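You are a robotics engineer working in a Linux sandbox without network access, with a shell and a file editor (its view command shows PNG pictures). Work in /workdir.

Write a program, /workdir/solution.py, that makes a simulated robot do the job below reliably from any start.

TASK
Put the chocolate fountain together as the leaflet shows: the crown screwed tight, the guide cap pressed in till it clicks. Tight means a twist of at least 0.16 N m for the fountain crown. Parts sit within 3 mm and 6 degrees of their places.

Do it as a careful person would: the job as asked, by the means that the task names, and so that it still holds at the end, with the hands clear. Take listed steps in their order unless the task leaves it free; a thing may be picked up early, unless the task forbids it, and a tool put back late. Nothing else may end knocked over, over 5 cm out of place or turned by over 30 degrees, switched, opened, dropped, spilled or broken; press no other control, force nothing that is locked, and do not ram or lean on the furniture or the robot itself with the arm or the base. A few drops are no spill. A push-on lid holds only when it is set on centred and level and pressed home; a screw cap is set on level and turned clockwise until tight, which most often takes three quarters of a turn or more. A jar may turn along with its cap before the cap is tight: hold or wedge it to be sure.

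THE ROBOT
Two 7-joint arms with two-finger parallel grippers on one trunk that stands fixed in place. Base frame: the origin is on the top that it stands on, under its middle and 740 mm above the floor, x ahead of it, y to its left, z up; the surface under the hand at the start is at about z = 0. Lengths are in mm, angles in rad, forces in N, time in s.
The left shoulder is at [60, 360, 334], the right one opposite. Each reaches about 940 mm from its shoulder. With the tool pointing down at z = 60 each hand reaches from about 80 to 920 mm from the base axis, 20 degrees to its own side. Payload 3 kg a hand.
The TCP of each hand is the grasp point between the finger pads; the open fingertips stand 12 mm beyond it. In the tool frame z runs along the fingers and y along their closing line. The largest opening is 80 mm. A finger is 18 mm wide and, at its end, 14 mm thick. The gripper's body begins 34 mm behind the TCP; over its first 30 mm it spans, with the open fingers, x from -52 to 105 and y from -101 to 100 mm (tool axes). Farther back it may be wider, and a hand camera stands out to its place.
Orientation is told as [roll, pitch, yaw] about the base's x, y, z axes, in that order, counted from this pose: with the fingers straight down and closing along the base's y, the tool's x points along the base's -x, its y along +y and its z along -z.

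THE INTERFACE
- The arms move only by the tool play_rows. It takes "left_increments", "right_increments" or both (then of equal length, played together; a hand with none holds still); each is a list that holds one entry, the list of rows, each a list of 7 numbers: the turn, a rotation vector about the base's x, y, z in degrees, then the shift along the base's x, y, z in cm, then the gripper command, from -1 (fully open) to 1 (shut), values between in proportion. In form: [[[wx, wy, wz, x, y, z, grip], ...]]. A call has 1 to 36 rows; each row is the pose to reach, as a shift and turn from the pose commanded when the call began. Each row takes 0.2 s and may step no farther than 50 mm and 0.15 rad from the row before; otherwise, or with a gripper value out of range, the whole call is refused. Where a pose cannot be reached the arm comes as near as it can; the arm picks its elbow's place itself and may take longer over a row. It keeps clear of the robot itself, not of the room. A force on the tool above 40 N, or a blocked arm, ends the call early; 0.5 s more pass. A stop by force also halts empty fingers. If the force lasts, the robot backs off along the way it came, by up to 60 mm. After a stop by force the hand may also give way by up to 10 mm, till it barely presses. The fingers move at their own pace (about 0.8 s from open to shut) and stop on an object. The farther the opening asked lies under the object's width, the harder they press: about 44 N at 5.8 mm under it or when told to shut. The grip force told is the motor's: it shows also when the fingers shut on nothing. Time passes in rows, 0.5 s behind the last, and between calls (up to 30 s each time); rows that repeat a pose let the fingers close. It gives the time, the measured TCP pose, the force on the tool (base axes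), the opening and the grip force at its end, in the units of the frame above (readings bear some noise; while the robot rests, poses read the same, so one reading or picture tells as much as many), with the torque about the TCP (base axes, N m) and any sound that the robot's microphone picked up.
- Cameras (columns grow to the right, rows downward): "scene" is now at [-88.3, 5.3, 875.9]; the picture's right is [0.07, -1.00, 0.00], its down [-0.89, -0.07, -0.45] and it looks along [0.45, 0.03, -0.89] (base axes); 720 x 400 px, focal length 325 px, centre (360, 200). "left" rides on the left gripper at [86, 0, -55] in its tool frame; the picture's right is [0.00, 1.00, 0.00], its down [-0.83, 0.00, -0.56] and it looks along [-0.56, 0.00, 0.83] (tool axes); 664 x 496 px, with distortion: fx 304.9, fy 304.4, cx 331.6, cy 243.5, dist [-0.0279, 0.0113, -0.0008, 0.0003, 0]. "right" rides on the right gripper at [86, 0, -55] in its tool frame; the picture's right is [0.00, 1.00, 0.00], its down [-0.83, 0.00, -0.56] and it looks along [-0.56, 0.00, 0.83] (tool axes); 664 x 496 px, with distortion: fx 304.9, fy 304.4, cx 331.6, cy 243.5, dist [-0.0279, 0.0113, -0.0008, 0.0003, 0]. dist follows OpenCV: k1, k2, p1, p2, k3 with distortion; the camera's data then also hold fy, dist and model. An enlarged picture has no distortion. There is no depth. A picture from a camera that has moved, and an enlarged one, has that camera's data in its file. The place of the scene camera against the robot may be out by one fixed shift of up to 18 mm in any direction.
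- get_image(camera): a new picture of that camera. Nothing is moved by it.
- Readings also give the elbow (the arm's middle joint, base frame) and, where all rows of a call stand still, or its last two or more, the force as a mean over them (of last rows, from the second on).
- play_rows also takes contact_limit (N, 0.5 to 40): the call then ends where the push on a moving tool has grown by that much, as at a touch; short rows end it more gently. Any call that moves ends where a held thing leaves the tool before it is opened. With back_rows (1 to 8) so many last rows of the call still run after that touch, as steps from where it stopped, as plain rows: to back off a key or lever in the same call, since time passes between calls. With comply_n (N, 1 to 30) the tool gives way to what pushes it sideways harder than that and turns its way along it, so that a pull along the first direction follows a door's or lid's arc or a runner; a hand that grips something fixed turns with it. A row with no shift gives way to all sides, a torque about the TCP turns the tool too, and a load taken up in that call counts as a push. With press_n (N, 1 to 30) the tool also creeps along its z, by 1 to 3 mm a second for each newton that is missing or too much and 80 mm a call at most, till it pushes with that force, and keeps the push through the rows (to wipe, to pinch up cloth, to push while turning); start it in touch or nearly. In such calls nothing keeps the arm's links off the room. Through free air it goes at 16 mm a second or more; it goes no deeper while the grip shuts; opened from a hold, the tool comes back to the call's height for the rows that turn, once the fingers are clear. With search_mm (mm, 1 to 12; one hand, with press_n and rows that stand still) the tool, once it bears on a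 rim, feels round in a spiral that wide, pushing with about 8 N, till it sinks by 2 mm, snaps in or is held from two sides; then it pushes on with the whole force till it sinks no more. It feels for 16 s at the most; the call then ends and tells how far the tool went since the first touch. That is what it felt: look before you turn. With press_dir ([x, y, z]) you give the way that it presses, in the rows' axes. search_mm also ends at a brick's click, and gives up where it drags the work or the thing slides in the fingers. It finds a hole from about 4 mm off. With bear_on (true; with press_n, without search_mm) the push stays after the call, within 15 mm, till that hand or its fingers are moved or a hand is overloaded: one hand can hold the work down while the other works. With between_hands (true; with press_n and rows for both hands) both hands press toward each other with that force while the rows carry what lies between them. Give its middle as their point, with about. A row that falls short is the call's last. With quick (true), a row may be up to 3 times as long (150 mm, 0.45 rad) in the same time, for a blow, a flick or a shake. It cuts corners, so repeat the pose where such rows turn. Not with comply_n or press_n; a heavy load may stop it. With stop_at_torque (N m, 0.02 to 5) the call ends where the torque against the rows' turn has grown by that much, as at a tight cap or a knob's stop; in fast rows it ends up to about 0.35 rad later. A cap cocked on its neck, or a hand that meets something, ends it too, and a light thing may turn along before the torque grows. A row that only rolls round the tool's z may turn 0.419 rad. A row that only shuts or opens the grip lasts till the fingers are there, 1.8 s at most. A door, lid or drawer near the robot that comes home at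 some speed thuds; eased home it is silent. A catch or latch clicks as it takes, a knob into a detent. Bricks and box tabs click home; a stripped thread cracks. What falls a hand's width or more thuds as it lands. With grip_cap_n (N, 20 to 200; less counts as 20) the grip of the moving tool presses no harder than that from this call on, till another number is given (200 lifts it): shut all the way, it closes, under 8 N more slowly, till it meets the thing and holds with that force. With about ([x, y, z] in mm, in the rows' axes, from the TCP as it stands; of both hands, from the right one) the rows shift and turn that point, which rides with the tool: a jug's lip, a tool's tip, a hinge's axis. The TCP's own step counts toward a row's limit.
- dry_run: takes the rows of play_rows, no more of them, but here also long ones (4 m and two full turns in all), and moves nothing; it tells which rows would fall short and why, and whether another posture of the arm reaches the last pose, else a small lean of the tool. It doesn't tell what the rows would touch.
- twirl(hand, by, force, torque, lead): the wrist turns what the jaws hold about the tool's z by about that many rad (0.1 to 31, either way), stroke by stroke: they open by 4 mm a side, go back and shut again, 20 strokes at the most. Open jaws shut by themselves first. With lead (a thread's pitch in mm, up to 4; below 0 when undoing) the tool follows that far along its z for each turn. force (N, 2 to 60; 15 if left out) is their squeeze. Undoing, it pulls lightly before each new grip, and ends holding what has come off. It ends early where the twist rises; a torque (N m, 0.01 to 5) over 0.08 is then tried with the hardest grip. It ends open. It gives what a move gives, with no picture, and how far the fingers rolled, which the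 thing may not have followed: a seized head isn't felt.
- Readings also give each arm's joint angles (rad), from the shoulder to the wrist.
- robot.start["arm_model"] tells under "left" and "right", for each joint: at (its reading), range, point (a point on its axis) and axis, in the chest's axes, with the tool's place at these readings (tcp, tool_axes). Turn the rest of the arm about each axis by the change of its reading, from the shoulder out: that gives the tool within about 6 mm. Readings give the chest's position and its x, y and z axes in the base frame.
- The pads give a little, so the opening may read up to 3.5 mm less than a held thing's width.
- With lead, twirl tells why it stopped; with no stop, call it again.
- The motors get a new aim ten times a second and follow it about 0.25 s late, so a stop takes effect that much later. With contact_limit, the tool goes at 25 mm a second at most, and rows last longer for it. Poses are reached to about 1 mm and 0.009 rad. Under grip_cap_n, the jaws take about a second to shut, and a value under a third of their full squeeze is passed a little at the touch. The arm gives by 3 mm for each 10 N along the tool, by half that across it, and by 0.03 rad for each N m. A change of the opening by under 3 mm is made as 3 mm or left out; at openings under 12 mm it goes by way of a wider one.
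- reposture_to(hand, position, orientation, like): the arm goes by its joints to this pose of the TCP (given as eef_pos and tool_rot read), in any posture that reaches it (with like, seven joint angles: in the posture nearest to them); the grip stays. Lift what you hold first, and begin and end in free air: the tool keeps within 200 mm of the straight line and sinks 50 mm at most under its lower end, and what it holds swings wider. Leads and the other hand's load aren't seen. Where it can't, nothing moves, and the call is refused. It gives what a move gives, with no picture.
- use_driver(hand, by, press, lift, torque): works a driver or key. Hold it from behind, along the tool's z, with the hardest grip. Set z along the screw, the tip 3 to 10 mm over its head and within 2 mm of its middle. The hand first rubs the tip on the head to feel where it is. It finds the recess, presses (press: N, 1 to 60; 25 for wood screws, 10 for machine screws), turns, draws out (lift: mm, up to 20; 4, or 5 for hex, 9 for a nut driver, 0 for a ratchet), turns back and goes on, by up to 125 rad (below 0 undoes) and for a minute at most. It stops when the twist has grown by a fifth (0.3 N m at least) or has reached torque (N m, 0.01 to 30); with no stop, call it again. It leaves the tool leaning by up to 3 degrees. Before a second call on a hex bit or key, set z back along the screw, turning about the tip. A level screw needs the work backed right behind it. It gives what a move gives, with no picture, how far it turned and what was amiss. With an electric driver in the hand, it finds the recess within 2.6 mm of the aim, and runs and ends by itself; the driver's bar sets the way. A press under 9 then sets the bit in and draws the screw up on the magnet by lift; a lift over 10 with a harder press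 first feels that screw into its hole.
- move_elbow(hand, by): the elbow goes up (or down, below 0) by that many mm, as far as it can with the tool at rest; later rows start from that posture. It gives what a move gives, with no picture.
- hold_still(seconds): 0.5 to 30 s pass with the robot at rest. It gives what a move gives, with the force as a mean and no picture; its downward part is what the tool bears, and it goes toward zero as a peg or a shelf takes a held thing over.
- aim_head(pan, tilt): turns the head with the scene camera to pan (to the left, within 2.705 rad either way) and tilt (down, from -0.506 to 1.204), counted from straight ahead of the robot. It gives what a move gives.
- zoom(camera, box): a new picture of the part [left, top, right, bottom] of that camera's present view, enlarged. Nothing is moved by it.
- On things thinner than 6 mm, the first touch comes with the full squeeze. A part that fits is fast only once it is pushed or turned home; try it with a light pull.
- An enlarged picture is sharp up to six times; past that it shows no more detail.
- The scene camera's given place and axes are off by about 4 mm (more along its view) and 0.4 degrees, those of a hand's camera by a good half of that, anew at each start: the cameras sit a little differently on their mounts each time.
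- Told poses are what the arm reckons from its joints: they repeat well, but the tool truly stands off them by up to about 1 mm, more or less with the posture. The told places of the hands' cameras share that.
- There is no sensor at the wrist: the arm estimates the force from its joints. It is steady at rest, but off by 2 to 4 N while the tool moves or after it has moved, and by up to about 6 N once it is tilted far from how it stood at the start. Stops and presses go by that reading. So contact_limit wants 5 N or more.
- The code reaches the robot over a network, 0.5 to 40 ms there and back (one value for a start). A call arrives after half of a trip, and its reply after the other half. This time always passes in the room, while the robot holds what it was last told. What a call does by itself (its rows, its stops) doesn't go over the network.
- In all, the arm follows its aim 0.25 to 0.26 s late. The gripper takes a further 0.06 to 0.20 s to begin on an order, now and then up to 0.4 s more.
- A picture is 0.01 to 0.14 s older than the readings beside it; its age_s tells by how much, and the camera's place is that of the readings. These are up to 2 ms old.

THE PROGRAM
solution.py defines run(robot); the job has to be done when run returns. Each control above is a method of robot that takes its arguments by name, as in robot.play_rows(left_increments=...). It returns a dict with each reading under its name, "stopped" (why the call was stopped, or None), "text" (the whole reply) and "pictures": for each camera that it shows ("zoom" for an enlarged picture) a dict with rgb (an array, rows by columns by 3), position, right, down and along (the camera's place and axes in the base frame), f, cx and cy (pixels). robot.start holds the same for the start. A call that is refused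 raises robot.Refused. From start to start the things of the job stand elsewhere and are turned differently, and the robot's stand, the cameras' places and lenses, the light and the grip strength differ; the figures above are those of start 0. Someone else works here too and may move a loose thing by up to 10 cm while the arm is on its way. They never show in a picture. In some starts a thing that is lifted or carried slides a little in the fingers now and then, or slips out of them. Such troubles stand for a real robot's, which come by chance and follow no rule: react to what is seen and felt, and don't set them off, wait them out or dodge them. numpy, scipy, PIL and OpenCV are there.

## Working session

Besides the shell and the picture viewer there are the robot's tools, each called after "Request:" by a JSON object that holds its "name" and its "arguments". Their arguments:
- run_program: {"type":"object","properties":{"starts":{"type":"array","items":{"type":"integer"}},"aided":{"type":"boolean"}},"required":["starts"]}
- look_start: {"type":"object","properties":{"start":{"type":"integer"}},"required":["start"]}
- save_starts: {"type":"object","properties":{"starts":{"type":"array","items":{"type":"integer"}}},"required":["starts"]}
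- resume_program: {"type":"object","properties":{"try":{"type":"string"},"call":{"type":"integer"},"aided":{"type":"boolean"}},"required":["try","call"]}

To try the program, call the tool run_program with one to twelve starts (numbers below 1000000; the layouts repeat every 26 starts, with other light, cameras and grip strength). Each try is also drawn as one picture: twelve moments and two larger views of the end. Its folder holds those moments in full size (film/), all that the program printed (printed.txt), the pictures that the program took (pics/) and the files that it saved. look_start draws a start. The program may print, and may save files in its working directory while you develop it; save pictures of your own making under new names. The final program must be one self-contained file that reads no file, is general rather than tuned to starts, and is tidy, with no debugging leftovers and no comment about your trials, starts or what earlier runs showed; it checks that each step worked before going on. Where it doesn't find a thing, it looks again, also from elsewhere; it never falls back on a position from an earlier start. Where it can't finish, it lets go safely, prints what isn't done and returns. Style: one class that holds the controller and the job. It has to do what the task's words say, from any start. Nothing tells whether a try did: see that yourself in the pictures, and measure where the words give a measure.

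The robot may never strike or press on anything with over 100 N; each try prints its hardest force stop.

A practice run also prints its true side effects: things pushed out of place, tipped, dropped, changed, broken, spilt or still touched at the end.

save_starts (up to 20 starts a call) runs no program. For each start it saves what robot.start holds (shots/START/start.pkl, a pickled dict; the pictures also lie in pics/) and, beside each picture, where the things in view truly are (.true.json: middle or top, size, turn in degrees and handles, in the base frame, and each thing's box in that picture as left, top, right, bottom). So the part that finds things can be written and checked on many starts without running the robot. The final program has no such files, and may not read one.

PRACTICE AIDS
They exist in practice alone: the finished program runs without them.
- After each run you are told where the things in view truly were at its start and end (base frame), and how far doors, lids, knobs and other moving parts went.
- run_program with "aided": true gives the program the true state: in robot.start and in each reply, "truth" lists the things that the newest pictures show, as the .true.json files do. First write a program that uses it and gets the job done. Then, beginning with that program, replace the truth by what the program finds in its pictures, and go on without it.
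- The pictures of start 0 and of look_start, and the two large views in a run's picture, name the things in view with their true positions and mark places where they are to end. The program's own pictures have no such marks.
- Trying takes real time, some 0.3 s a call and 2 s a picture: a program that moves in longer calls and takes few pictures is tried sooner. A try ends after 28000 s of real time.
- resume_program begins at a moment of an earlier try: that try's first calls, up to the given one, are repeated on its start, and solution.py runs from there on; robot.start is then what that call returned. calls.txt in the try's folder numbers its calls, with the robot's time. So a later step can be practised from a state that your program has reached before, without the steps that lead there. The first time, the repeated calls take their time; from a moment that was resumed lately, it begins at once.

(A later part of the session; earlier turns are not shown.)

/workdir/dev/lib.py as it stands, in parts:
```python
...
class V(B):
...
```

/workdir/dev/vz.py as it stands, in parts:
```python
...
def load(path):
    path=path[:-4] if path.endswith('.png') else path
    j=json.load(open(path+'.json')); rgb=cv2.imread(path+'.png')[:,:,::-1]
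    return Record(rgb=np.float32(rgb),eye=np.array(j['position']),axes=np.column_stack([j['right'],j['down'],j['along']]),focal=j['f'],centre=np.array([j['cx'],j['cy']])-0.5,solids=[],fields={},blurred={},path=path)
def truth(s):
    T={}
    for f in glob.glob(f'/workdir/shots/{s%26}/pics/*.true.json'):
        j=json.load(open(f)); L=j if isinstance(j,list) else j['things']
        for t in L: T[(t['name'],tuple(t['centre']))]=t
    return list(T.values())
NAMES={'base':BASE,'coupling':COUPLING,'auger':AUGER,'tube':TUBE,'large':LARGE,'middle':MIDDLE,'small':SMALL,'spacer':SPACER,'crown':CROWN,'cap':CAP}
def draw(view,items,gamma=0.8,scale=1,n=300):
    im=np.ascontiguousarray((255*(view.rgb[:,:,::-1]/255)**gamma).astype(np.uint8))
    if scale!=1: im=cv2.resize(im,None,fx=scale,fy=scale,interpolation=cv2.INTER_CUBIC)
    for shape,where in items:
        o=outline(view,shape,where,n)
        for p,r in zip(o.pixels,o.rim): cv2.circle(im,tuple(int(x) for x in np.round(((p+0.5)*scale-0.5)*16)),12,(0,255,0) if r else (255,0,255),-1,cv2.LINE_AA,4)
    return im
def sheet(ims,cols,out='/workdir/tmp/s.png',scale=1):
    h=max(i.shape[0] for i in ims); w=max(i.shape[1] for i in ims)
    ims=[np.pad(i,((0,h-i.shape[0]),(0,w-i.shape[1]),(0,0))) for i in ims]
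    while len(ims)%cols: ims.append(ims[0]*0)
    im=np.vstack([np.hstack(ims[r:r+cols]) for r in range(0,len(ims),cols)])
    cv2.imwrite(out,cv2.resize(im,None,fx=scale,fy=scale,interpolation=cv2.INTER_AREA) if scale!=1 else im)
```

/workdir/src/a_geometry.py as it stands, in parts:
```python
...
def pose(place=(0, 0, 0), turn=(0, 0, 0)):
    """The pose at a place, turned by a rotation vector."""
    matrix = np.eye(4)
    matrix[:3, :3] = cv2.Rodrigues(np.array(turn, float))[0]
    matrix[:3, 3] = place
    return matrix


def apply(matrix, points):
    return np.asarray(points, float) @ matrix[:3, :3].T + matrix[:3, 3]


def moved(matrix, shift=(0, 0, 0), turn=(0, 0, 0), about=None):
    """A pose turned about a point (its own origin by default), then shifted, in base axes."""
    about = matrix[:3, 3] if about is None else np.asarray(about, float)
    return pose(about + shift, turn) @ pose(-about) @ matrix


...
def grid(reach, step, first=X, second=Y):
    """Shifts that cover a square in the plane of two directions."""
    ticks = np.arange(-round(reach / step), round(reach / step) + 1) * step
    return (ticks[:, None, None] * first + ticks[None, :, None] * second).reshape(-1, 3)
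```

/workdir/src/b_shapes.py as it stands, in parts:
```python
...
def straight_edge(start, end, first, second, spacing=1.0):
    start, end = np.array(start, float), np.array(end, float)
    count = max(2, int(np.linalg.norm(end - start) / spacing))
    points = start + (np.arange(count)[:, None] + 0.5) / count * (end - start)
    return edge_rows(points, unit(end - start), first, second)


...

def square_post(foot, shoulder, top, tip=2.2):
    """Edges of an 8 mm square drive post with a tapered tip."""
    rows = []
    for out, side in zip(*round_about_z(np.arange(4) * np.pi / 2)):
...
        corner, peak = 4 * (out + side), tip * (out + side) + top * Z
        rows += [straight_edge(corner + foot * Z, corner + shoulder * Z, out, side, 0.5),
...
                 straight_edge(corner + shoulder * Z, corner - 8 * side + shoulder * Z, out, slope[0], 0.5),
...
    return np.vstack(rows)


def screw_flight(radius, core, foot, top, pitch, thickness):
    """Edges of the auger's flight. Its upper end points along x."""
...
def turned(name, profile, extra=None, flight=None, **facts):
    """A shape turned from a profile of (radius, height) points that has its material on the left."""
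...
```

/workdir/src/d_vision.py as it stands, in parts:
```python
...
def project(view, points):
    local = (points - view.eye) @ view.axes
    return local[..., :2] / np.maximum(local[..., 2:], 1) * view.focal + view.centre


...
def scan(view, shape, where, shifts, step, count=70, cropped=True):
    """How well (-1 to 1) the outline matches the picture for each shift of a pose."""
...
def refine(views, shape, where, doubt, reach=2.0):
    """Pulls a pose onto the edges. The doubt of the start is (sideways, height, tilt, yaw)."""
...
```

```bash
cd /workdir; sed -i 's/def square_post(foot, shoulder, top, tip=2.2):/def square_post(foot, shoulder, top, tip=2.0):/' src/b_shapes.py; cat >> src/b_shapes.py <<'EOF'

def frame(name, loops, **facts):
    """A shape that is only edges: closed loops of corner points."""
    edges = np.vstack([straight_edge(start, end, Z, -Z, 4) for loop in loops for start, end in zip(loop, loop[1:])])
    return Record(name=name, faces=np.zeros((0, 4)), normals=np.zeros((0, 2)), edges=edges, flight=None,
                  radius=np.hypot(*edges[:, :2].T).max(), height=edges[:, 2].max(), creases=1.0, **facts)

EOF
cat > src/c_parts.py <<'EOF'

EDGE_FLOOR = 3.0


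def tier(name, radius):
    dome = [(18 + (radius - 18.1) * share, height) for share, height in ((1, 1), (0.79, 7), (0.46, 13.3), (0, 17))]
    return turned(name, dome + [(18, 35), (15.3, 35), (15.3, 18.5), (16.5, 14), (radius - 3, 1), dome[0]], creases=0.8)


FLIGHT = (11, 4, 18, 111.7, 17.1, 2)
BASE = turned("base", [(0, 3), (62.3, 3), (65.8, 7), (59, 56), (80.3, 86), (75.7, 86), (54.9, 60), (12.45, 60), (12.45, 69), (10.95, 72), (0, 72)],
              square_post(72, 80, 83), creases=0.8)
COUPLING = turned("drive coupling", [(0, 0), (10.95, 0), (10.95, 14), (0, 14)], square_post(14, 23, 26), creases=0.3)
AUGER = turned("auger", [(0, 0), (10, 0), (10, 14), (4, 14), (4, 114), (2.5, 114), (2.5, 128), (1.2, 130), (0, 130)],
               screw_flight(*FLIGHT), FLIGHT, creases=0.4)
TUBE = turned("riser tube", [(12.9, 0), (25, 0), (25, 4), (18, 4), (18, 44), (15, 44), (15, 144.5), (14, 148), (12.9, 148), (12.9, 0)], creases=0.8)
LARGE, MIDDLE, SMALL = tier("large tier", 58), tier("middle tier", 47), tier("small tier", 36)
SPACER = turned("spacer", [(16.3, 0), (18.95, 0), (18.95, 20), (16.3, 20), (15.3, 18), (15.3, 2), (16.3, 0)], creases=0.3)
CROWN = turned("crown", [(16, 0), (20, 0), (20, 18), (25, 26), (22.4, 26), (17.1, 18), (13.3, 18), (12.4, 16), (12.4, 9), (16, 9), (16, 0)], creases=0.8)
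CAP = turned("guide cap", [(0, 0), (10.8, 0), (11.8, 2), (11.8, 6), (15, 6), (15, 9), (9, 9), (9, 27), (7, 29), (0, 29)], creases=0.3)
BOARD = frame("board", [[(-390, -150, 12), (390, -150, 12), (390, 150, 12), (-390, 150, 12), (-390, -150, 12)]])
LEAFLET = frame("leaflet", [[(-210, -96, 2), (-210, 40, 265), (210, 40, 265), (210, -96, 2), (-210, -96, 2)],
                            [(-210, -96, 2), (-210, 96, 2), (210, 96, 2), (210, -96, 2)]])
EOF
cat > dev/t3.py <<'EOF'
exec(open('/workdir/dev/vz.py').read())
ims=[]
LF={26:(284,-295,140),41:(213,-80,88),40:(223,208,52),31:(217,-1,84)}
for s,k in ((26,9),(41,9),(40,8),(31,9)):
    T=truth(s); V=[load(f) for f in sorted(glob.glob(f'/workdir/runs/020_start{s}/pics/*zoom.png'))]
    G=np.vstack([grid(24,2)+Z*z for z in range(-24,25,4)]); tot=0
    for t in T:
        n=[n for n in NAMES if n in t['name']]
        if n and t['tilt']==0 and n[0]!='auger':
            tot=tot+sum(scan(v,NAMES[n[0]],pose([*t['centre'][:2],12]),G,2) for v in V)
    d=G[tot.argmax()]; print(s,d,V[0].focal)
    v=V[k-6]; v.eye=v.eye-d
    B=[t for t in T if 'board' in t['name']][0]
    im=draw(v,[(LEAFLET,pose([*LF[s][:2],0],Z*np.radians(LF[s][2]))),(BOARD,pose([*B['centre'][:2],0],Z*np.radians(B['yaw'])))],1.3,1.3,150); ims.append(im)
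sheet(ims,2)
EOF
python3 dev/t3.py
```

```text
26 [-2. -4.  4.] 737.0
41 [0. 0. 4.] 772.6
40 [10. -8.  0.] 765.7
31 [2. 8. 4.] 739.0
```

View /workdir/tmp/s.png

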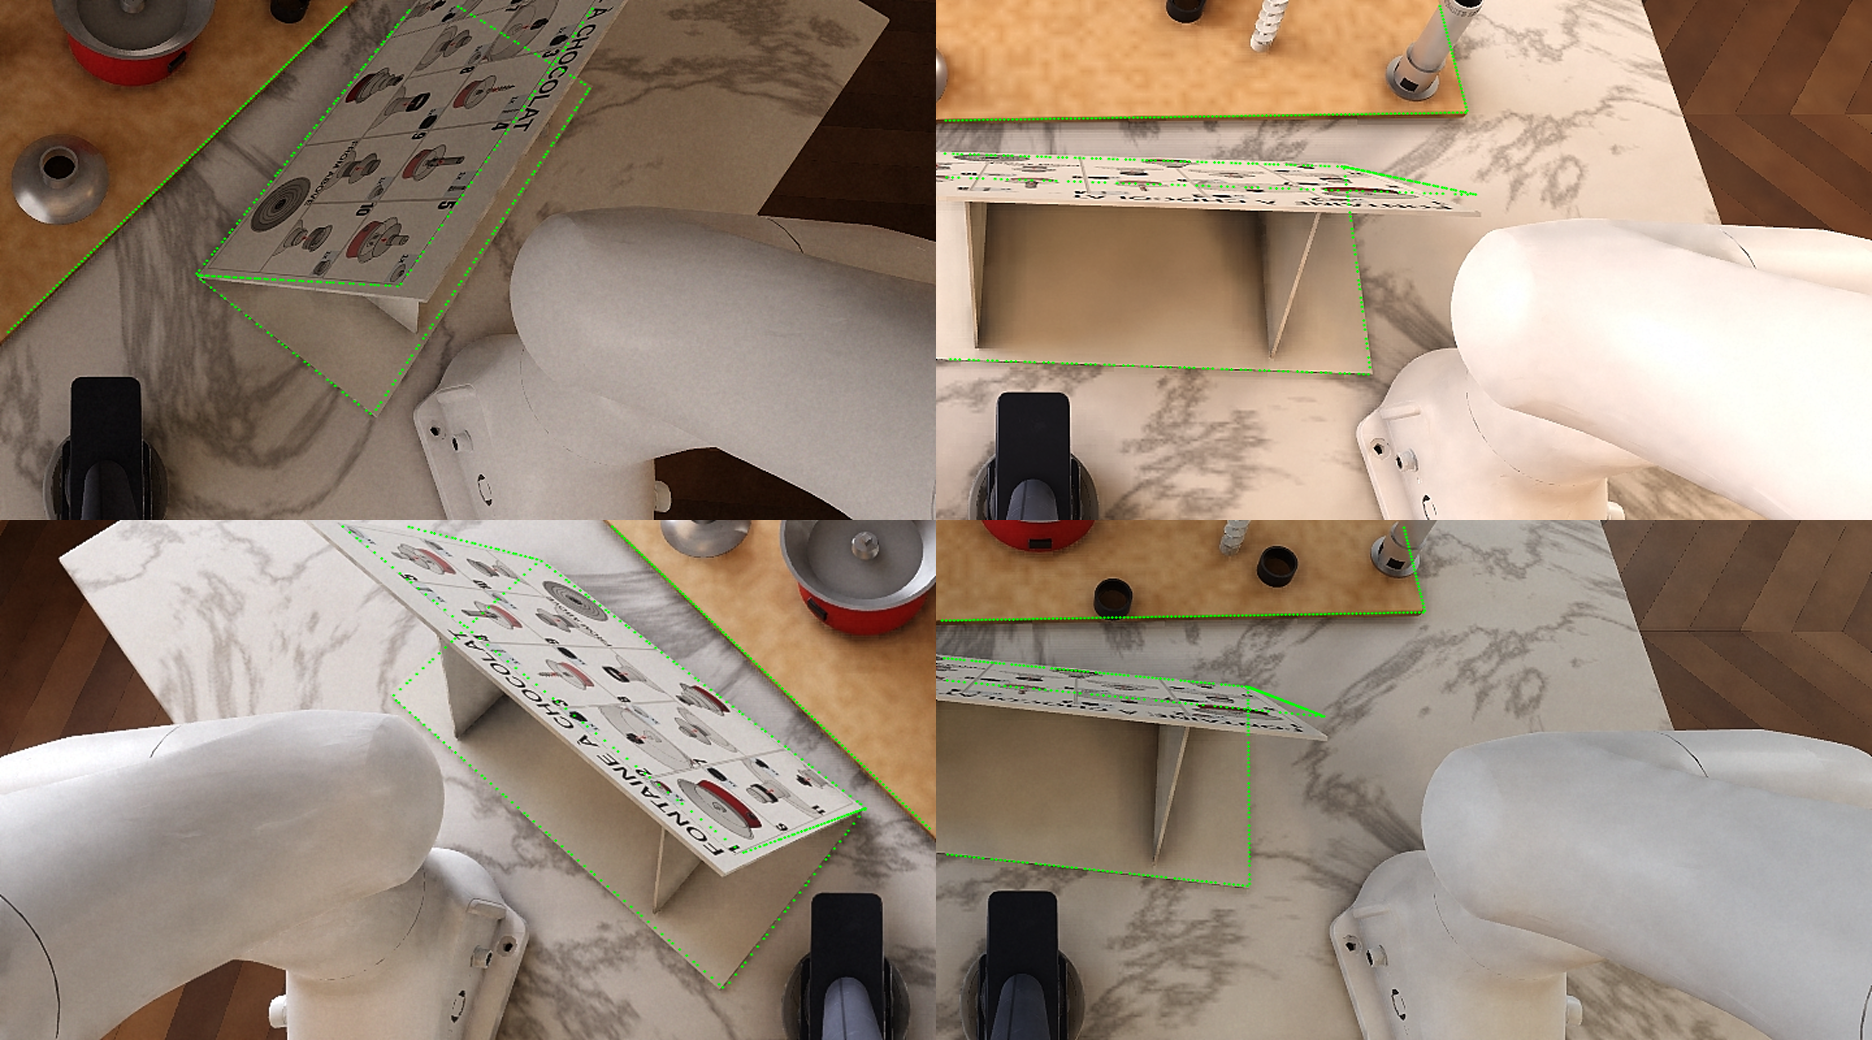

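```bash
cd /workdir; cat > dev/t4.py <<'EOF'
exec(open('/workdir/dev/vz.py').read())
LF={26:(284,-295,140),41:(213,-80,88),40:(223,208,52),31:(217,-1,84),35:(207,-36,91),43:(210,-62,92),45:(210,-76,91),47:(306,-308,146),49:(185,-52,85)}
VV=[]
for s in LF:
    T=truth(s); V=[load(f) for f in sorted(glob.glob(f'/workdir/runs/020_start{s}/pics/*zoom.png'))]
    G=np.vstack([grid(20,2)+Z*z for z in range(-20,21,4)]); tot=0
    for t in T:
        n=[n for n in NAMES if n in t['name']]
        if n and t['tilt']==0 and n[0]!='auger':
            tot=tot+sum(scan(v,NAMES[n[0]],pose([*t['centre'][:2],12]),G,2) for v in V)
    d=G[tot.argmax()]; print(s,d,end='; ')
    for v in V: v.eye=v.eye-d; VV.append((v,pose([*LF[s][:2],0],Z*np.radians(LF[s][2]))))
def sc(loops):
    f=frame('x',loops); return np.mean([scan(v,f,P,np.zeros((1,3)),2,cropped=False)[0] for v,P in VV])*4
print()
print([(y,round(sc([[(-210,y,264),(210,y,264)]]),2)) for y in range(46,70,2)])
R=[(round(sc([[(-x,y0,2),(-x,y1,200)],[(x,y0,2),(x,y1,200)]]),2),x,y0,y1) for x in range(120,160,3) for y0 in range(70,100,5) for y1 in range(20,80,8)]
print(sorted(R)[::-1][:12])
EOF
time python3 dev/t4.py
```

```text
26 [-2. -4.  4.]; 41 [0. 0. 4.]; 40 [10. -8.  0.]; 31 [2. 8. 4.]; 35 [-10.  -4.   4.]; 43 [-12.  -8.  12.]; 45 [  6. -10.  16.]; 47 [ 4. -2.  8.]; 49 [-2. -4. 12.]; 
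[(46, np.float32(0.31)), (48, np.float32(0.25)), (50, np.float32(0.39)), (52, np.float32(0.69)), (54, np.float32(0.75)), (56, np.float32(0.97)), (58, np.float32(0.47)), (60, np.float32(0.12)), (62, np.float32(-0.01)), (64, np.float32(-0.04)), (66, np.float32(-0.08)), (68, np.float32(-0.11))]
[(np.float32(0.73), 126, 80, 36), (np.float32(0.72), 126, 90, 28), (np.float32(0.71), 126, 80, 28), (np.float32(0.7), 126, 75, 36), (np.float32(0.69), 126, 85, 36), (np.float32(0.69), 126, 70, 44), (np.float32(0.68), 126, 85, 28), (np.float32(0.68), 126, 75, 44), (np.float32(0.67), 126, 70, 36), (np.float32(0.66), 126, 80, 44), (np.float32(0.64), 129, 75, 28), (np.float32(0.64), 129, 70, 36)]
real	0m9.068s
user	0m10.845s
sys	0m0.187s
```

```bash
cd /workdir; python3 - <<'EOF'
p='src/c_parts.py'; s=open(p).read()
a=s.index('LEAFLET =')
s=s[:a]+'''LEAFLET = frame("leaflet", [[(-210, -96, 2), (-210, 56, 264), (210, 56, 264), (210, -96, 2), (-210, -96, 2)],
                            [(-210, -20, 2), (-210, 96, 2), (210, 96, 2), (210, -20, 2)],
                            [(-126, 80, 2), (-126, 36, 190)], [(126, 80, 2), (126, 36, 190)]])
'''
open(p,'w').write(s)
EOF
cat > dev/t5.py <<'EOF'
exec(open('/workdir/dev/vz.py').read())
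LF={26:(284,-295,140),41:(213,-80,88),40:(223,208,52),31:(217,-1,84),35:(207,-36,91),43:(210,-62,92),45:(210,-76,91),47:(306,-308,146),49:(185,-52,85),51:(219,-91,85)}
for s in LF:
    T=truth(s); v=load(f'/workdir/runs/020_start{s}/pics/005_scene')
    B=[t for t in T if 'board' in t['name']][0]
    for sh,c,yaws,tr in ((BOARD,(480,0,0),np.arange(0,180,1.5),(*B['centre'][:2],B['yaw'])),(LEAFLET,(300,0,0),np.arange(0,360,3),LF[s])):
        t0=time.time(); G=grid(400,7); R=[]
        for y in yaws:
            sc=scan(v,sh,pose(c,Z*np.radians(y)),G,7,50,False); i=sc.argmax(); R.append((sc[i],*(G[i]+c)[:2],y))
        R.sort(reverse=True); b=R[0]
        second=[r for r in R if np.hypot(r[1]-b[1],r[2]-b[2])>40 or abs(r[3]-b[3])>10][0]
        print(s,sh.name,np.round(b,2),'true',tr,'2nd',np.round(second,2),'%.1fs'%(time.time()-t0))
EOF
python3 dev/t5.py
```

```text
26 board [  0.71 452.   -28.   135.  ] true (448.0, -22.0, 135.0) 2nd [ 4.30e-01  6.34e+02 -1.12e+02  1.38e+02] 1.3s
26 leaflet [  0.46 328.   175.   135.  ] true (284, -295, 140) 2nd [  0.41 335.   196.    87.  ] 1.2s
41 board [  0.74 501.   -21.    91.5 ] true (497.0, -25.0, 91.0) 2nd [   0.52  487.   -238.     87.  ] 1.1s
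41 leaflet [  0.65 216.   -77.    87.  ] true (213, -80, 88) 2nd [  0.47 258.     7.    93.  ] 1.1s
40 board [  0.72 417.   -28.    45.  ] true (407.0, -25.0, 45.0) 2nd [4.80e-01 6.13e+02 3.99e+02 1.35e+02] 1.2s
40 leaflet [  0.54 237.   203.    51.  ] true (223, 208, 52) 2nd [   0.41  391.   -133.     45.  ] 1.2s
31 board [  0.75 515.    -7.    91.5 ] true (511.0, -14.0, 91.0) 2nd [ 4.80e-01  5.71e+02 -2.24e+02  8.70e+01] 1.1s
31 leaflet [  0.57 223.     7.    84.  ] true (217, -1, 84) 2nd [  0.43 272.     7.    90.  ] 1.1s
35 board [  0.78 494.   -35.    90.  ] true (505.0, -30.0, 90.0) 2nd [ 4.60e-01  5.01e+02 -2.38e+02  9.45e+01] 1.2s
35 leaflet [  0.68 202.   -42.    90.  ] true (207, -36, 91) 2nd [  0.42 223.   -28.   102.  ] 1.2s
43 board [  0.77 494.   -28.    90.  ] true (500.0, -17.0, 89.0) 2nd [ 3.70e-01  5.50e+02 -2.80e+01  7.95e+01] 1.1s
43 leaflet [  0.63 202.   -70.    90.  ] true (210, -62, 92) 2nd [  0.4 216.  -56.  102. ] 1.2s
45 board [  0.71 529.   -21.    88.5 ] true (513.0, -7.0, 89.0) 2nd [ 3.90e-01  4.59e+02 -2.80e+01  9.90e+01] 1.3s
45 leaflet [  0.59 216.   -84.    90.  ] true (210, -76, 91) 2nd [  0.41 237.   -77.   102.  ] 1.2s
47 board [6.300e-01 6.970e+02 2.660e+02 1.335e+02] true (453.0, -13.0, 136.0) 2nd [  0.63 452.    -7.   135.  ] 1.1s
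47 leaflet [   0.55  314.   -315.    147.  ] true (306, -308, 146) 2nd [3.80e-01 4.75e+02 4.90e+01 1.35e+02] 1.1s
49 board [  0.73 515.   -35.    90.  ] true (507.0, -28.0, 91.0) 2nd [ 4.40e-01  5.08e+02 -2.45e+02  8.70e+01] 1.3s
49 leaflet [  0.62 188.   -56.    84.  ] true (185, -52, 85) 2nd [  0.44 272.   -56.    90.  ] 1.3s
51 board [  0.8 515.  -42.   90. ] true (516.0, -36.0, 90.0) 2nd [3.60e-01 7.67e+02 1.75e+02 9.90e+01] 1.2s
51 leaflet [  0.54 216.   -98.    84.  ] true (219, -91, 85) 2nd [  0.43 258.   -91.    96.  ] 1.2s
```

```bash
cd /workdir; cat > dev/t6.py <<'EOF'
exec(open('/workdir/dev/vz.py').read())
def cands(V,sh,stances,centres,reach,step):
    out=[]; G=grid(reach,step)
    for c in centres:
        px=[project(v,c+Z*sh.height/2) for v in V]; v=V[np.argmin([np.max(abs(p/[360,200]-1)) for p in px])]
        for st in stances:
            P=moved(st,c); sc=scan(v,sh,P,G,step,60,False)
            for k in range(2):
                i=sc.argmax(); out.append((sc[i],moved(P,G[i]),v)); sc[np.linalg.norm(G-G[i],axis=1)<25]=-1
    return sorted(out,key=lambda r:-r[0])
for s in map(int,sys.argv[1:]):
    T=truth(s); V=[load(f) for f in sorted(glob.glob(f'/workdir/runs/020_start{s}/pics/*zoom.png'))]
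    B=[t for t in T if 'board' in t['name']][0]; BP=pose([*B['centre'][:2],12],Z*np.radians(B['yaw']))
    cs=grid(600,80)+BP[:3,3]; L=apply(np.linalg.inv(BP),cs); cs=cs[(abs(L[:,0])<490)&(abs(L[:,1])<230)]
    line=[]; t0=time.time()
    for n,sh in NAMES.items():
        st=[pose(turn=Z*a) for a in np.arange(0,6.28,0.79)] if n=='auger' else [pose()]
        C=cands(V,sh,st,cs,40,2.5)[:12]
        C=[(r.match,sc,r.pose) for sc,P,v in C for r in [refine([v],sh,P,(5,2,0.01,0.3),3)]]
        tt=[t for t in T if n in t['name']]
        def who(P):
            d=[(np.linalg.norm(P[:2,3]-t['centre'][:2]),t['name']) for t in T if t['size'][0]<200]; d=min(d); return d[1].split()[-1 if 'tier' not in d[1] else 0][:3] if d[0]<70 else '-'
        ok=[[c for c in C if np.linalg.norm(c[2][:2,3]-t['centre'][:2])<28] for t in tt]
        bad=[c for c in C if all(np.linalg.norm(c[2][:2,3]-t['centre'][:2])>=28 for t in tt)]
        line.append('%s %s|%s'%(n[:3],','.join('%.2f/%.2f'%(o[0][1],o[0][0])+('T' if t['tilt'] else '') if o else 'none'+('T' if t['tilt'] else '') for o,t in zip(ok,tt)),'%.2f/%.2f %s'%(bad[0][1],max(b[0] for b in bad),who(bad[0][2])) if bad else ''))
    print(s,'%.0fs'%(time.time()-t0),'  '.join(line))
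EOF
python3 dev/t6.py 26 31 35 40 41 43 45 47 49 51
```

```text
26 6s bas 0.63/0.90|0.24/0.41 mid  cou 0.48/0.81|0.43/0.69 cap  aug 0.59/0.89|  tub 0.80/0.94|0.32/0.53 cap  lar 0.77/0.90|0.45/0.58 mid  mid 0.83/0.95|0.43/0.65 lar  sma 0.69/0.83|0.55/0.70 lar  spa noneT,0.75/0.85|0.82/0.95 mid  cro 0.74/0.87|0.50/0.64 lar  cap 0.71/0.96|0.55/0.78 lar
31 5s bas 0.79/0.95|0.22/0.41 -  cou 0.53/0.91|0.57/0.73 mid  aug 0.58/0.89|  tub 0.75/0.96|0.30/0.63 aug  lar 0.67/0.89|0.47/0.64 mid  mid 0.73/0.87|0.47/0.68 sma  sma 0.48/0.66T|0.58/0.70 spa  spa 0.89/0.92,0.87/0.90|0.70/0.83 mid  cro 0.78/0.82|0.48/0.64 spa  cap 0.75/0.92|0.62/0.75 cou
35 5s bas 0.71/0.96|0.25/0.43 sma  cou 0.47/0.88|0.60/0.71 sma  aug 0.55/0.83|  tub 0.79/0.87|0.32/0.57 tub  lar 0.82/0.88T|0.43/0.57 sma  mid 0.74/0.87|0.47/0.60 spa  sma 0.71/0.87|0.43/0.64 spa  spa 0.75/0.84,noneT|0.71/0.78 sma  cro 0.80/0.81|0.41/0.66 sma  cap 0.68/0.82|0.61/0.70 sma
40 5s bas 0.43/0.88|0.26/0.41 mid  cou 0.48/0.80|0.47/0.71 tub  aug 0.52/0.86|0.42/0.65 tub  tub 0.65/0.86|0.42/0.53 spa  lar 0.77/0.82|0.47/0.58 mid  mid 0.84/0.82|0.45/0.60 sma  sma 0.69/0.76|0.53/0.66 mid  spa 0.85/0.91,0.83/0.89|0.76/0.82 mid  cro 0.72/0.78|0.59/0.61 lar  cap 0.76/0.94|0.61/0.83 tub
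41 5s bas 0.59/0.66T|0.28/0.42 bas  cou 0.50/0.89|0.67/0.79 mid  aug 0.58/0.90|  tub 0.52/0.86|0.28/0.69 spa  lar 0.83/0.90|0.47/0.61 mid  mid 0.83/0.85|0.50/0.67 sma  sma 0.69/0.80|0.54/0.65 spa  spa 0.41/0.62T,0.87/0.90|0.74/0.86 mid  cro 0.76/0.80|0.57/0.65 mid  cap 0.75/0.90|0.57/0.71 mid
43 5s bas 0.71/0.91|0.23/0.44 bas  cou none|0.49/0.85 sma  aug 0.64/0.90|0.38/0.70 aug  tub 0.62/0.89|0.26/0.57 cap  lar 0.59/0.91|0.47/0.59 bas  mid 0.48/0.67T|0.50/0.63 spa  sma 0.61/0.76|0.50/0.72 spa  spa 0.79/0.85,0.86/0.91|0.71/0.92 lar  cro 0.76/0.84|0.53/0.64 spa  cap 0.75/0.92|0.46/0.76 -
45 5s bas 0.72/0.63|0.23/0.47 bas  cou 0.55/0.80|0.46/0.71 cap  aug 0.57/0.80|0.48/0.84 aug  tub 0.75/0.90|0.29/0.58 aug  lar 0.83/0.89|0.50/0.57 mid  mid 0.80/0.93|0.51/0.62 spa  sma 0.45/0.62T|0.60/0.69 spa  spa 0.88/0.94,0.90/0.93|0.79/0.94 mid  cro 0.77/0.77|0.55/0.62 spa  cap 0.72/0.90|0.60/0.84 mid
47 5s bas 0.70/0.80|0.26/0.41 bas  cou 0.56/0.89|0.48/0.85 lar  aug 0.62/0.93|0.43/0.40 -  tub 0.78/0.91|0.36/0.59 -  lar 0.74/0.89|0.47/0.68 spa  mid 0.79/0.96|0.46/0.65 spa  sma 0.61/0.88|0.55/0.67 mid  spa 0.86/0.85,0.76/0.86|0.87/0.97 mid  cro 0.80/0.93|0.56/0.66 lar  cap 0.83/0.96|0.52/0.75 cro
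49 5s bas 0.61/0.72|0.22/0.42 mid  cou 0.53/0.93|0.55/0.79 mid  aug 0.52/0.89|  tub 0.75/0.96|0.31/0.50 sma  lar 0.72/0.94|0.40/0.68 bas  mid 0.53/0.97|0.53/0.63 sma  sma 0.74/0.83|0.52/0.77 spa  spa noneT,0.81/0.96|0.77/0.96 mid  cro 0.72/0.87|0.50/0.67 mid  cap 0.74/0.92|0.59/0.74 cou
51 5s bas 0.72/0.93|0.25/0.41 lar  cou 0.59/0.87|0.52/0.69 lar  aug 0.57/0.90|  tub 0.80/0.92|0.37/0.51 aug  lar 0.68/0.89|0.49/0.56 spa  mid 0.49/0.70T|0.53/0.61 spa  sma 0.71/0.82|0.60/0.68 spa  spa 0.52/0.76,0.86/0.96|0.69/0.84 lar  cro 0.80/0.80|0.53/0.60 spa  cap 0.68/0.87|0.60/0.73 lar
```

```bash
cd /workdir; ls; ls src dev runs | head -100
```

```text
dev
pics
runs
shots
solution.py
src
start0
tmp
dev:
aid.py
ba.py
c1.py
e1.py
e10.py
e11.py
e12.py
e13.py
e14.py
e2.py
e3.py
e4.py
e5.py
e6.py
e7.py
e8.py
e9.py
lay.py
lay2.py
lib.py
mont.py
sheet.py
t1.py
t2.py
t3.py
t4.py
t5.py
t6.py
vz.py

runs:
003_start0
004_start0
005_start20
006_start20
007_start20
008_start20
009_start20
010_start20
011_start20
012_start4
013_start4
014_start4
015_start4
016_start4
017_start4
018_start4
019_start4
020_start26
020_start31
020_start35
020_start40
020_start41
020_start43
020_start45
020_start47
020_start49
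020_start51

src:
a_geometry.py
b_shapes.py
c_parts.py
d_vision.py
```

```bash
cd /workdir; cat src/a_geometry.py src/b_shapes.py src/c_parts.py
```

```text
"""Puts the chocolate fountain together with two arms.

Every part is a turned shape. It is found by matching its outline to the edges in a picture: from
the head camera to learn roughly where it is, then from the hand's camera before it is taken,
while it is held and before it is fitted. Touch tells when it is home. Units are mm, rad and N.
"""
from types import SimpleNamespace as Record

import cv2
import numpy as np
from scipy.spatial.transform import Rotation

X, Y, Z = np.eye(3)


# ---------------------------------------------------------------- poses (4 x 4 matrices)

def pose(place=(0, 0, 0), turn=(0, 0, 0)):
    """The pose at a place, turned by a rotation vector."""
    matrix = np.eye(4)
    matrix[:3, :3] = cv2.Rodrigues(np.array(turn, float))[0]
    matrix[:3, 3] = place
    return matrix


def apply(matrix, points):
    return np.asarray(points, float) @ matrix[:3, :3].T + matrix[:3, 3]


def moved(matrix, shift=(0, 0, 0), turn=(0, 0, 0), about=None):
    """A pose turned about a point (its own origin by default), then shifted, in base axes."""
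    about = matrix[:3, 3] if about is None else np.asarray(about, float)
    return pose(about + shift, turn) @ pose(-about) @ matrix


def turn_between(start, end):
    return Rotation.from_matrix(end[:3, :3] @ start[:3, :3].T).as_rotvec()


def swing(start, end):
    """The shortest turn that takes one unit vector to another."""
    axis = np.cross(start, end)
    size = np.linalg.norm(axis)
    return axis / size * np.arctan2(size, start @ end) if size > 1e-9 else np.pi * X * (start @ end < 0)


def angle(first, second):
    return float(np.linalg.norm(swing(first, second)))


def heading(vector):
    return float(np.arctan2(vector[1], vector[0]))


def wrap(value, period=2 * np.pi):
    return (value + period / 2) % period - period / 2


def unit(vectors):
    return vectors / np.maximum(np.linalg.norm(vectors, axis=-1, keepdims=True), 1e-9)


def grid(reach, step, first=X, second=Y):
    """Shifts that cover a square in the plane of two directions."""
    ticks = np.arange(-round(reach / step), round(reach / step) + 1) * step
    return (ticks[:, None, None] * first + ticks[None, :, None] * second).reshape(-1, 3)


# ---------------------------------------------------------------- shapes
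# An edge sample is a row of: point, direction, the normals of its two faces, and 1 if it is sharp.

def edge_rows(points, directions, first, second, sharp=True):
    columns = [np.broadcast_to(c, np.shape(points)) for c in (points, directions, first, second)]
    return np.column_stack(columns + [np.full(len(points), float(sharp))])


def straight_edge(start, end, first, second, spacing=1.0):
    start, end = np.array(start, float), np.array(end, float)
    count = max(2, int(np.linalg.norm(end - start) / spacing))
    points = start + (np.arange(count)[:, None] + 0.5) / count * (end - start)
    return edge_rows(points, unit(end - start), first, second)


def round_about_z(angles):
    """Outward and forward directions along a circle."""
    cos, sin = np.cos(angles), np.sin(angles)
    return np.column_stack([cos, sin, 0 * cos]), np.column_stack([-sin, cos, 0 * cos])


def square_post(foot, shoulder, top, tip=2.0):
    """Edges of an 8 mm square drive post with a tapered tip."""
    rows = []
    for out, side in zip(*round_about_z(np.arange(4) * np.pi / 2)):
        slope = [unit(d * (top - shoulder) + (4 - tip) * Z) for d in (out, side)]
        corner, peak = 4 * (out + side), tip * (out + side) + top * Z
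        rows += [straight_edge(corner + foot * Z, corner + shoulder * Z, out, side, 0.5),
                 straight_edge(corner + shoulder * Z, peak, *slope, 0.5),
                 straight_edge(corner + shoulder * Z, corner - 8 * side + shoulder * Z, out, slope[0], 0.5),
                 straight_edge(peak, peak - 2 * tip * side, slope[0], Z, 0.5)]
    return np.vstack(rows)


def screw_flight(radius, core, foot, top, pitch, thickness):
    """Edges of the auger's flight. Its upper end points along x."""
    angles = -np.arange(0, (top - foot) / pitch * 2 * np.pi, 1 / radius)
    out, forward = round_about_z(angles)
    rim = radius * out + (top + angles * pitch / (2 * np.pi))[:, None] * Z
    along = unit(forward * radius + Z * pitch / (2 * np.pi))
    up = np.cross(out, along)
    return np.vstack([edge_rows(rim, along, out, up), edge_rows(rim - thickness * Z, along, out, -up),
                      straight_edge((core, 0, top), (radius, 0, top), Y, Z, 0.2)])


def turned(name, profile, extra=None, flight=None, **facts):
    """A shape turned from a profile of (radius, height) points that has its material on the left."""
    profile = np.array(profile, float)
    faces = np.hstack([profile[:-1], profile[1:]])
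    normals = unit(np.diff(profile, axis=0)[:, ::-1] * (1, -1))
    rows = [] if extra is None else [extra]
    for (radius, height), before, after in zip(profile, np.roll(normals, 1, axis=0), normals):
        if radius > 0:
            out, forward = round_about_z(np.linspace(0, 2 * np.pi, int(2 * np.pi * radius), endpoint=False))
            rows.append(edge_rows(radius * out + height * Z, forward, before[0] * out + before[1] * Z,
                                  after[0] * out + after[1] * Z, before @ after < 0.85))
    return Record(name=name, faces=faces, normals=normals, edges=np.vstack(rows), flight=flight,
                  radius=profile[:, 0].max(), height=profile[:, 1].max(), **facts)


def rod(radius, length):
    return turned("rod", [(0, 0), (radius, 0), (radius, length), (0, length)])


def frame(name, loops, **facts):
    """A shape that is only edges: closed loops of corner points."""
    edges = np.vstack([straight_edge(start, end, Z, -Z, 4) for loop in loops for start, end in zip(loop, loop[1:])])
    return Record(name=name, faces=np.zeros((0, 4)), normals=np.zeros((0, 2)), edges=edges, flight=None,
                  radius=np.hypot(*edges[:, :2].T).max(), height=edges[:, 2].max(), creases=1.0, **facts)


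EDGE_FLOOR = 3.0


def tier(name, radius):
    dome = [(18 + (radius - 18.1) * share, height) for share, height in ((1, 1), (0.79, 7), (0.46, 13.3), (0, 17))]
    return turned(name, dome + [(18, 35), (15.3, 35), (15.3, 18.5), (16.5, 14), (radius - 3, 1), dome[0]], creases=0.8)


FLIGHT = (11, 4, 18, 111.7, 17.1, 2)
BASE = turned("base", [(0, 3), (62.3, 3), (65.8, 7), (59, 56), (80.3, 86), (75.7, 86), (54.9, 60), (12.45, 60), (12.45, 69), (10.95, 72), (0, 72)],
              square_post(72, 80, 83), creases=0.8)
COUPLING = turned("drive coupling", [(0, 0), (10.95, 0), (10.95, 14), (0, 14)], square_post(14, 23, 26), creases=0.3)
AUGER = turned("auger", [(0, 0), (10, 0), (10, 14), (4, 14), (4, 114), (2.5, 114), (2.5, 128), (1.2, 130), (0, 130)],
               screw_flight(*FLIGHT), FLIGHT, creases=0.4)
TUBE = turned("riser tube", [(12.9, 0), (25, 0), (25, 4), (18, 4), (18, 44), (15, 44), (15, 144.5), (14, 148), (12.9, 148), (12.9, 0)], creases=0.8)
LARGE, MIDDLE, SMALL = tier("large tier", 58), tier("middle tier", 47), tier("small tier", 36)
SPACER = turned("spacer", [(16.3, 0), (18.95, 0), (18.95, 20), (16.3, 20), (15.3, 18), (15.3, 2), (16.3, 0)], creases=0.3)
CROWN = turned("crown", [(16, 0), (20, 0), (20, 18), (25, 26), (22.4, 26), (17.1, 18), (13.3, 18), (12.4, 16), (12.4, 9), (16, 9), (16, 0)], creases=0.8)
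CAP = turned("guide cap", [(0, 0), (10.8, 0), (11.8, 2), (11.8, 6), (15, 6), (15, 9), (9, 9), (9, 27), (7, 29), (0, 29)], creases=0.3)
BOARD = frame("board", [[(-390, -150, 12), (390, -150, 12), (390, 150, 12), (-390, 150, 12), (-390, -150, 12)]])
LEAFLET = frame("leaflet", [[(-210, -96, 2), (-210, 56, 264), (210, 56, 264), (210, -96, 2), (-210, -96, 2)],
                            [(-210, -20, 2), (-210, 96, 2), (210, 96, 2), (210, -20, 2)],
                            [(-126, 80, 2), (-126, 36, 190)], [(126, 80, 2), (126, 36, 190)]])
```

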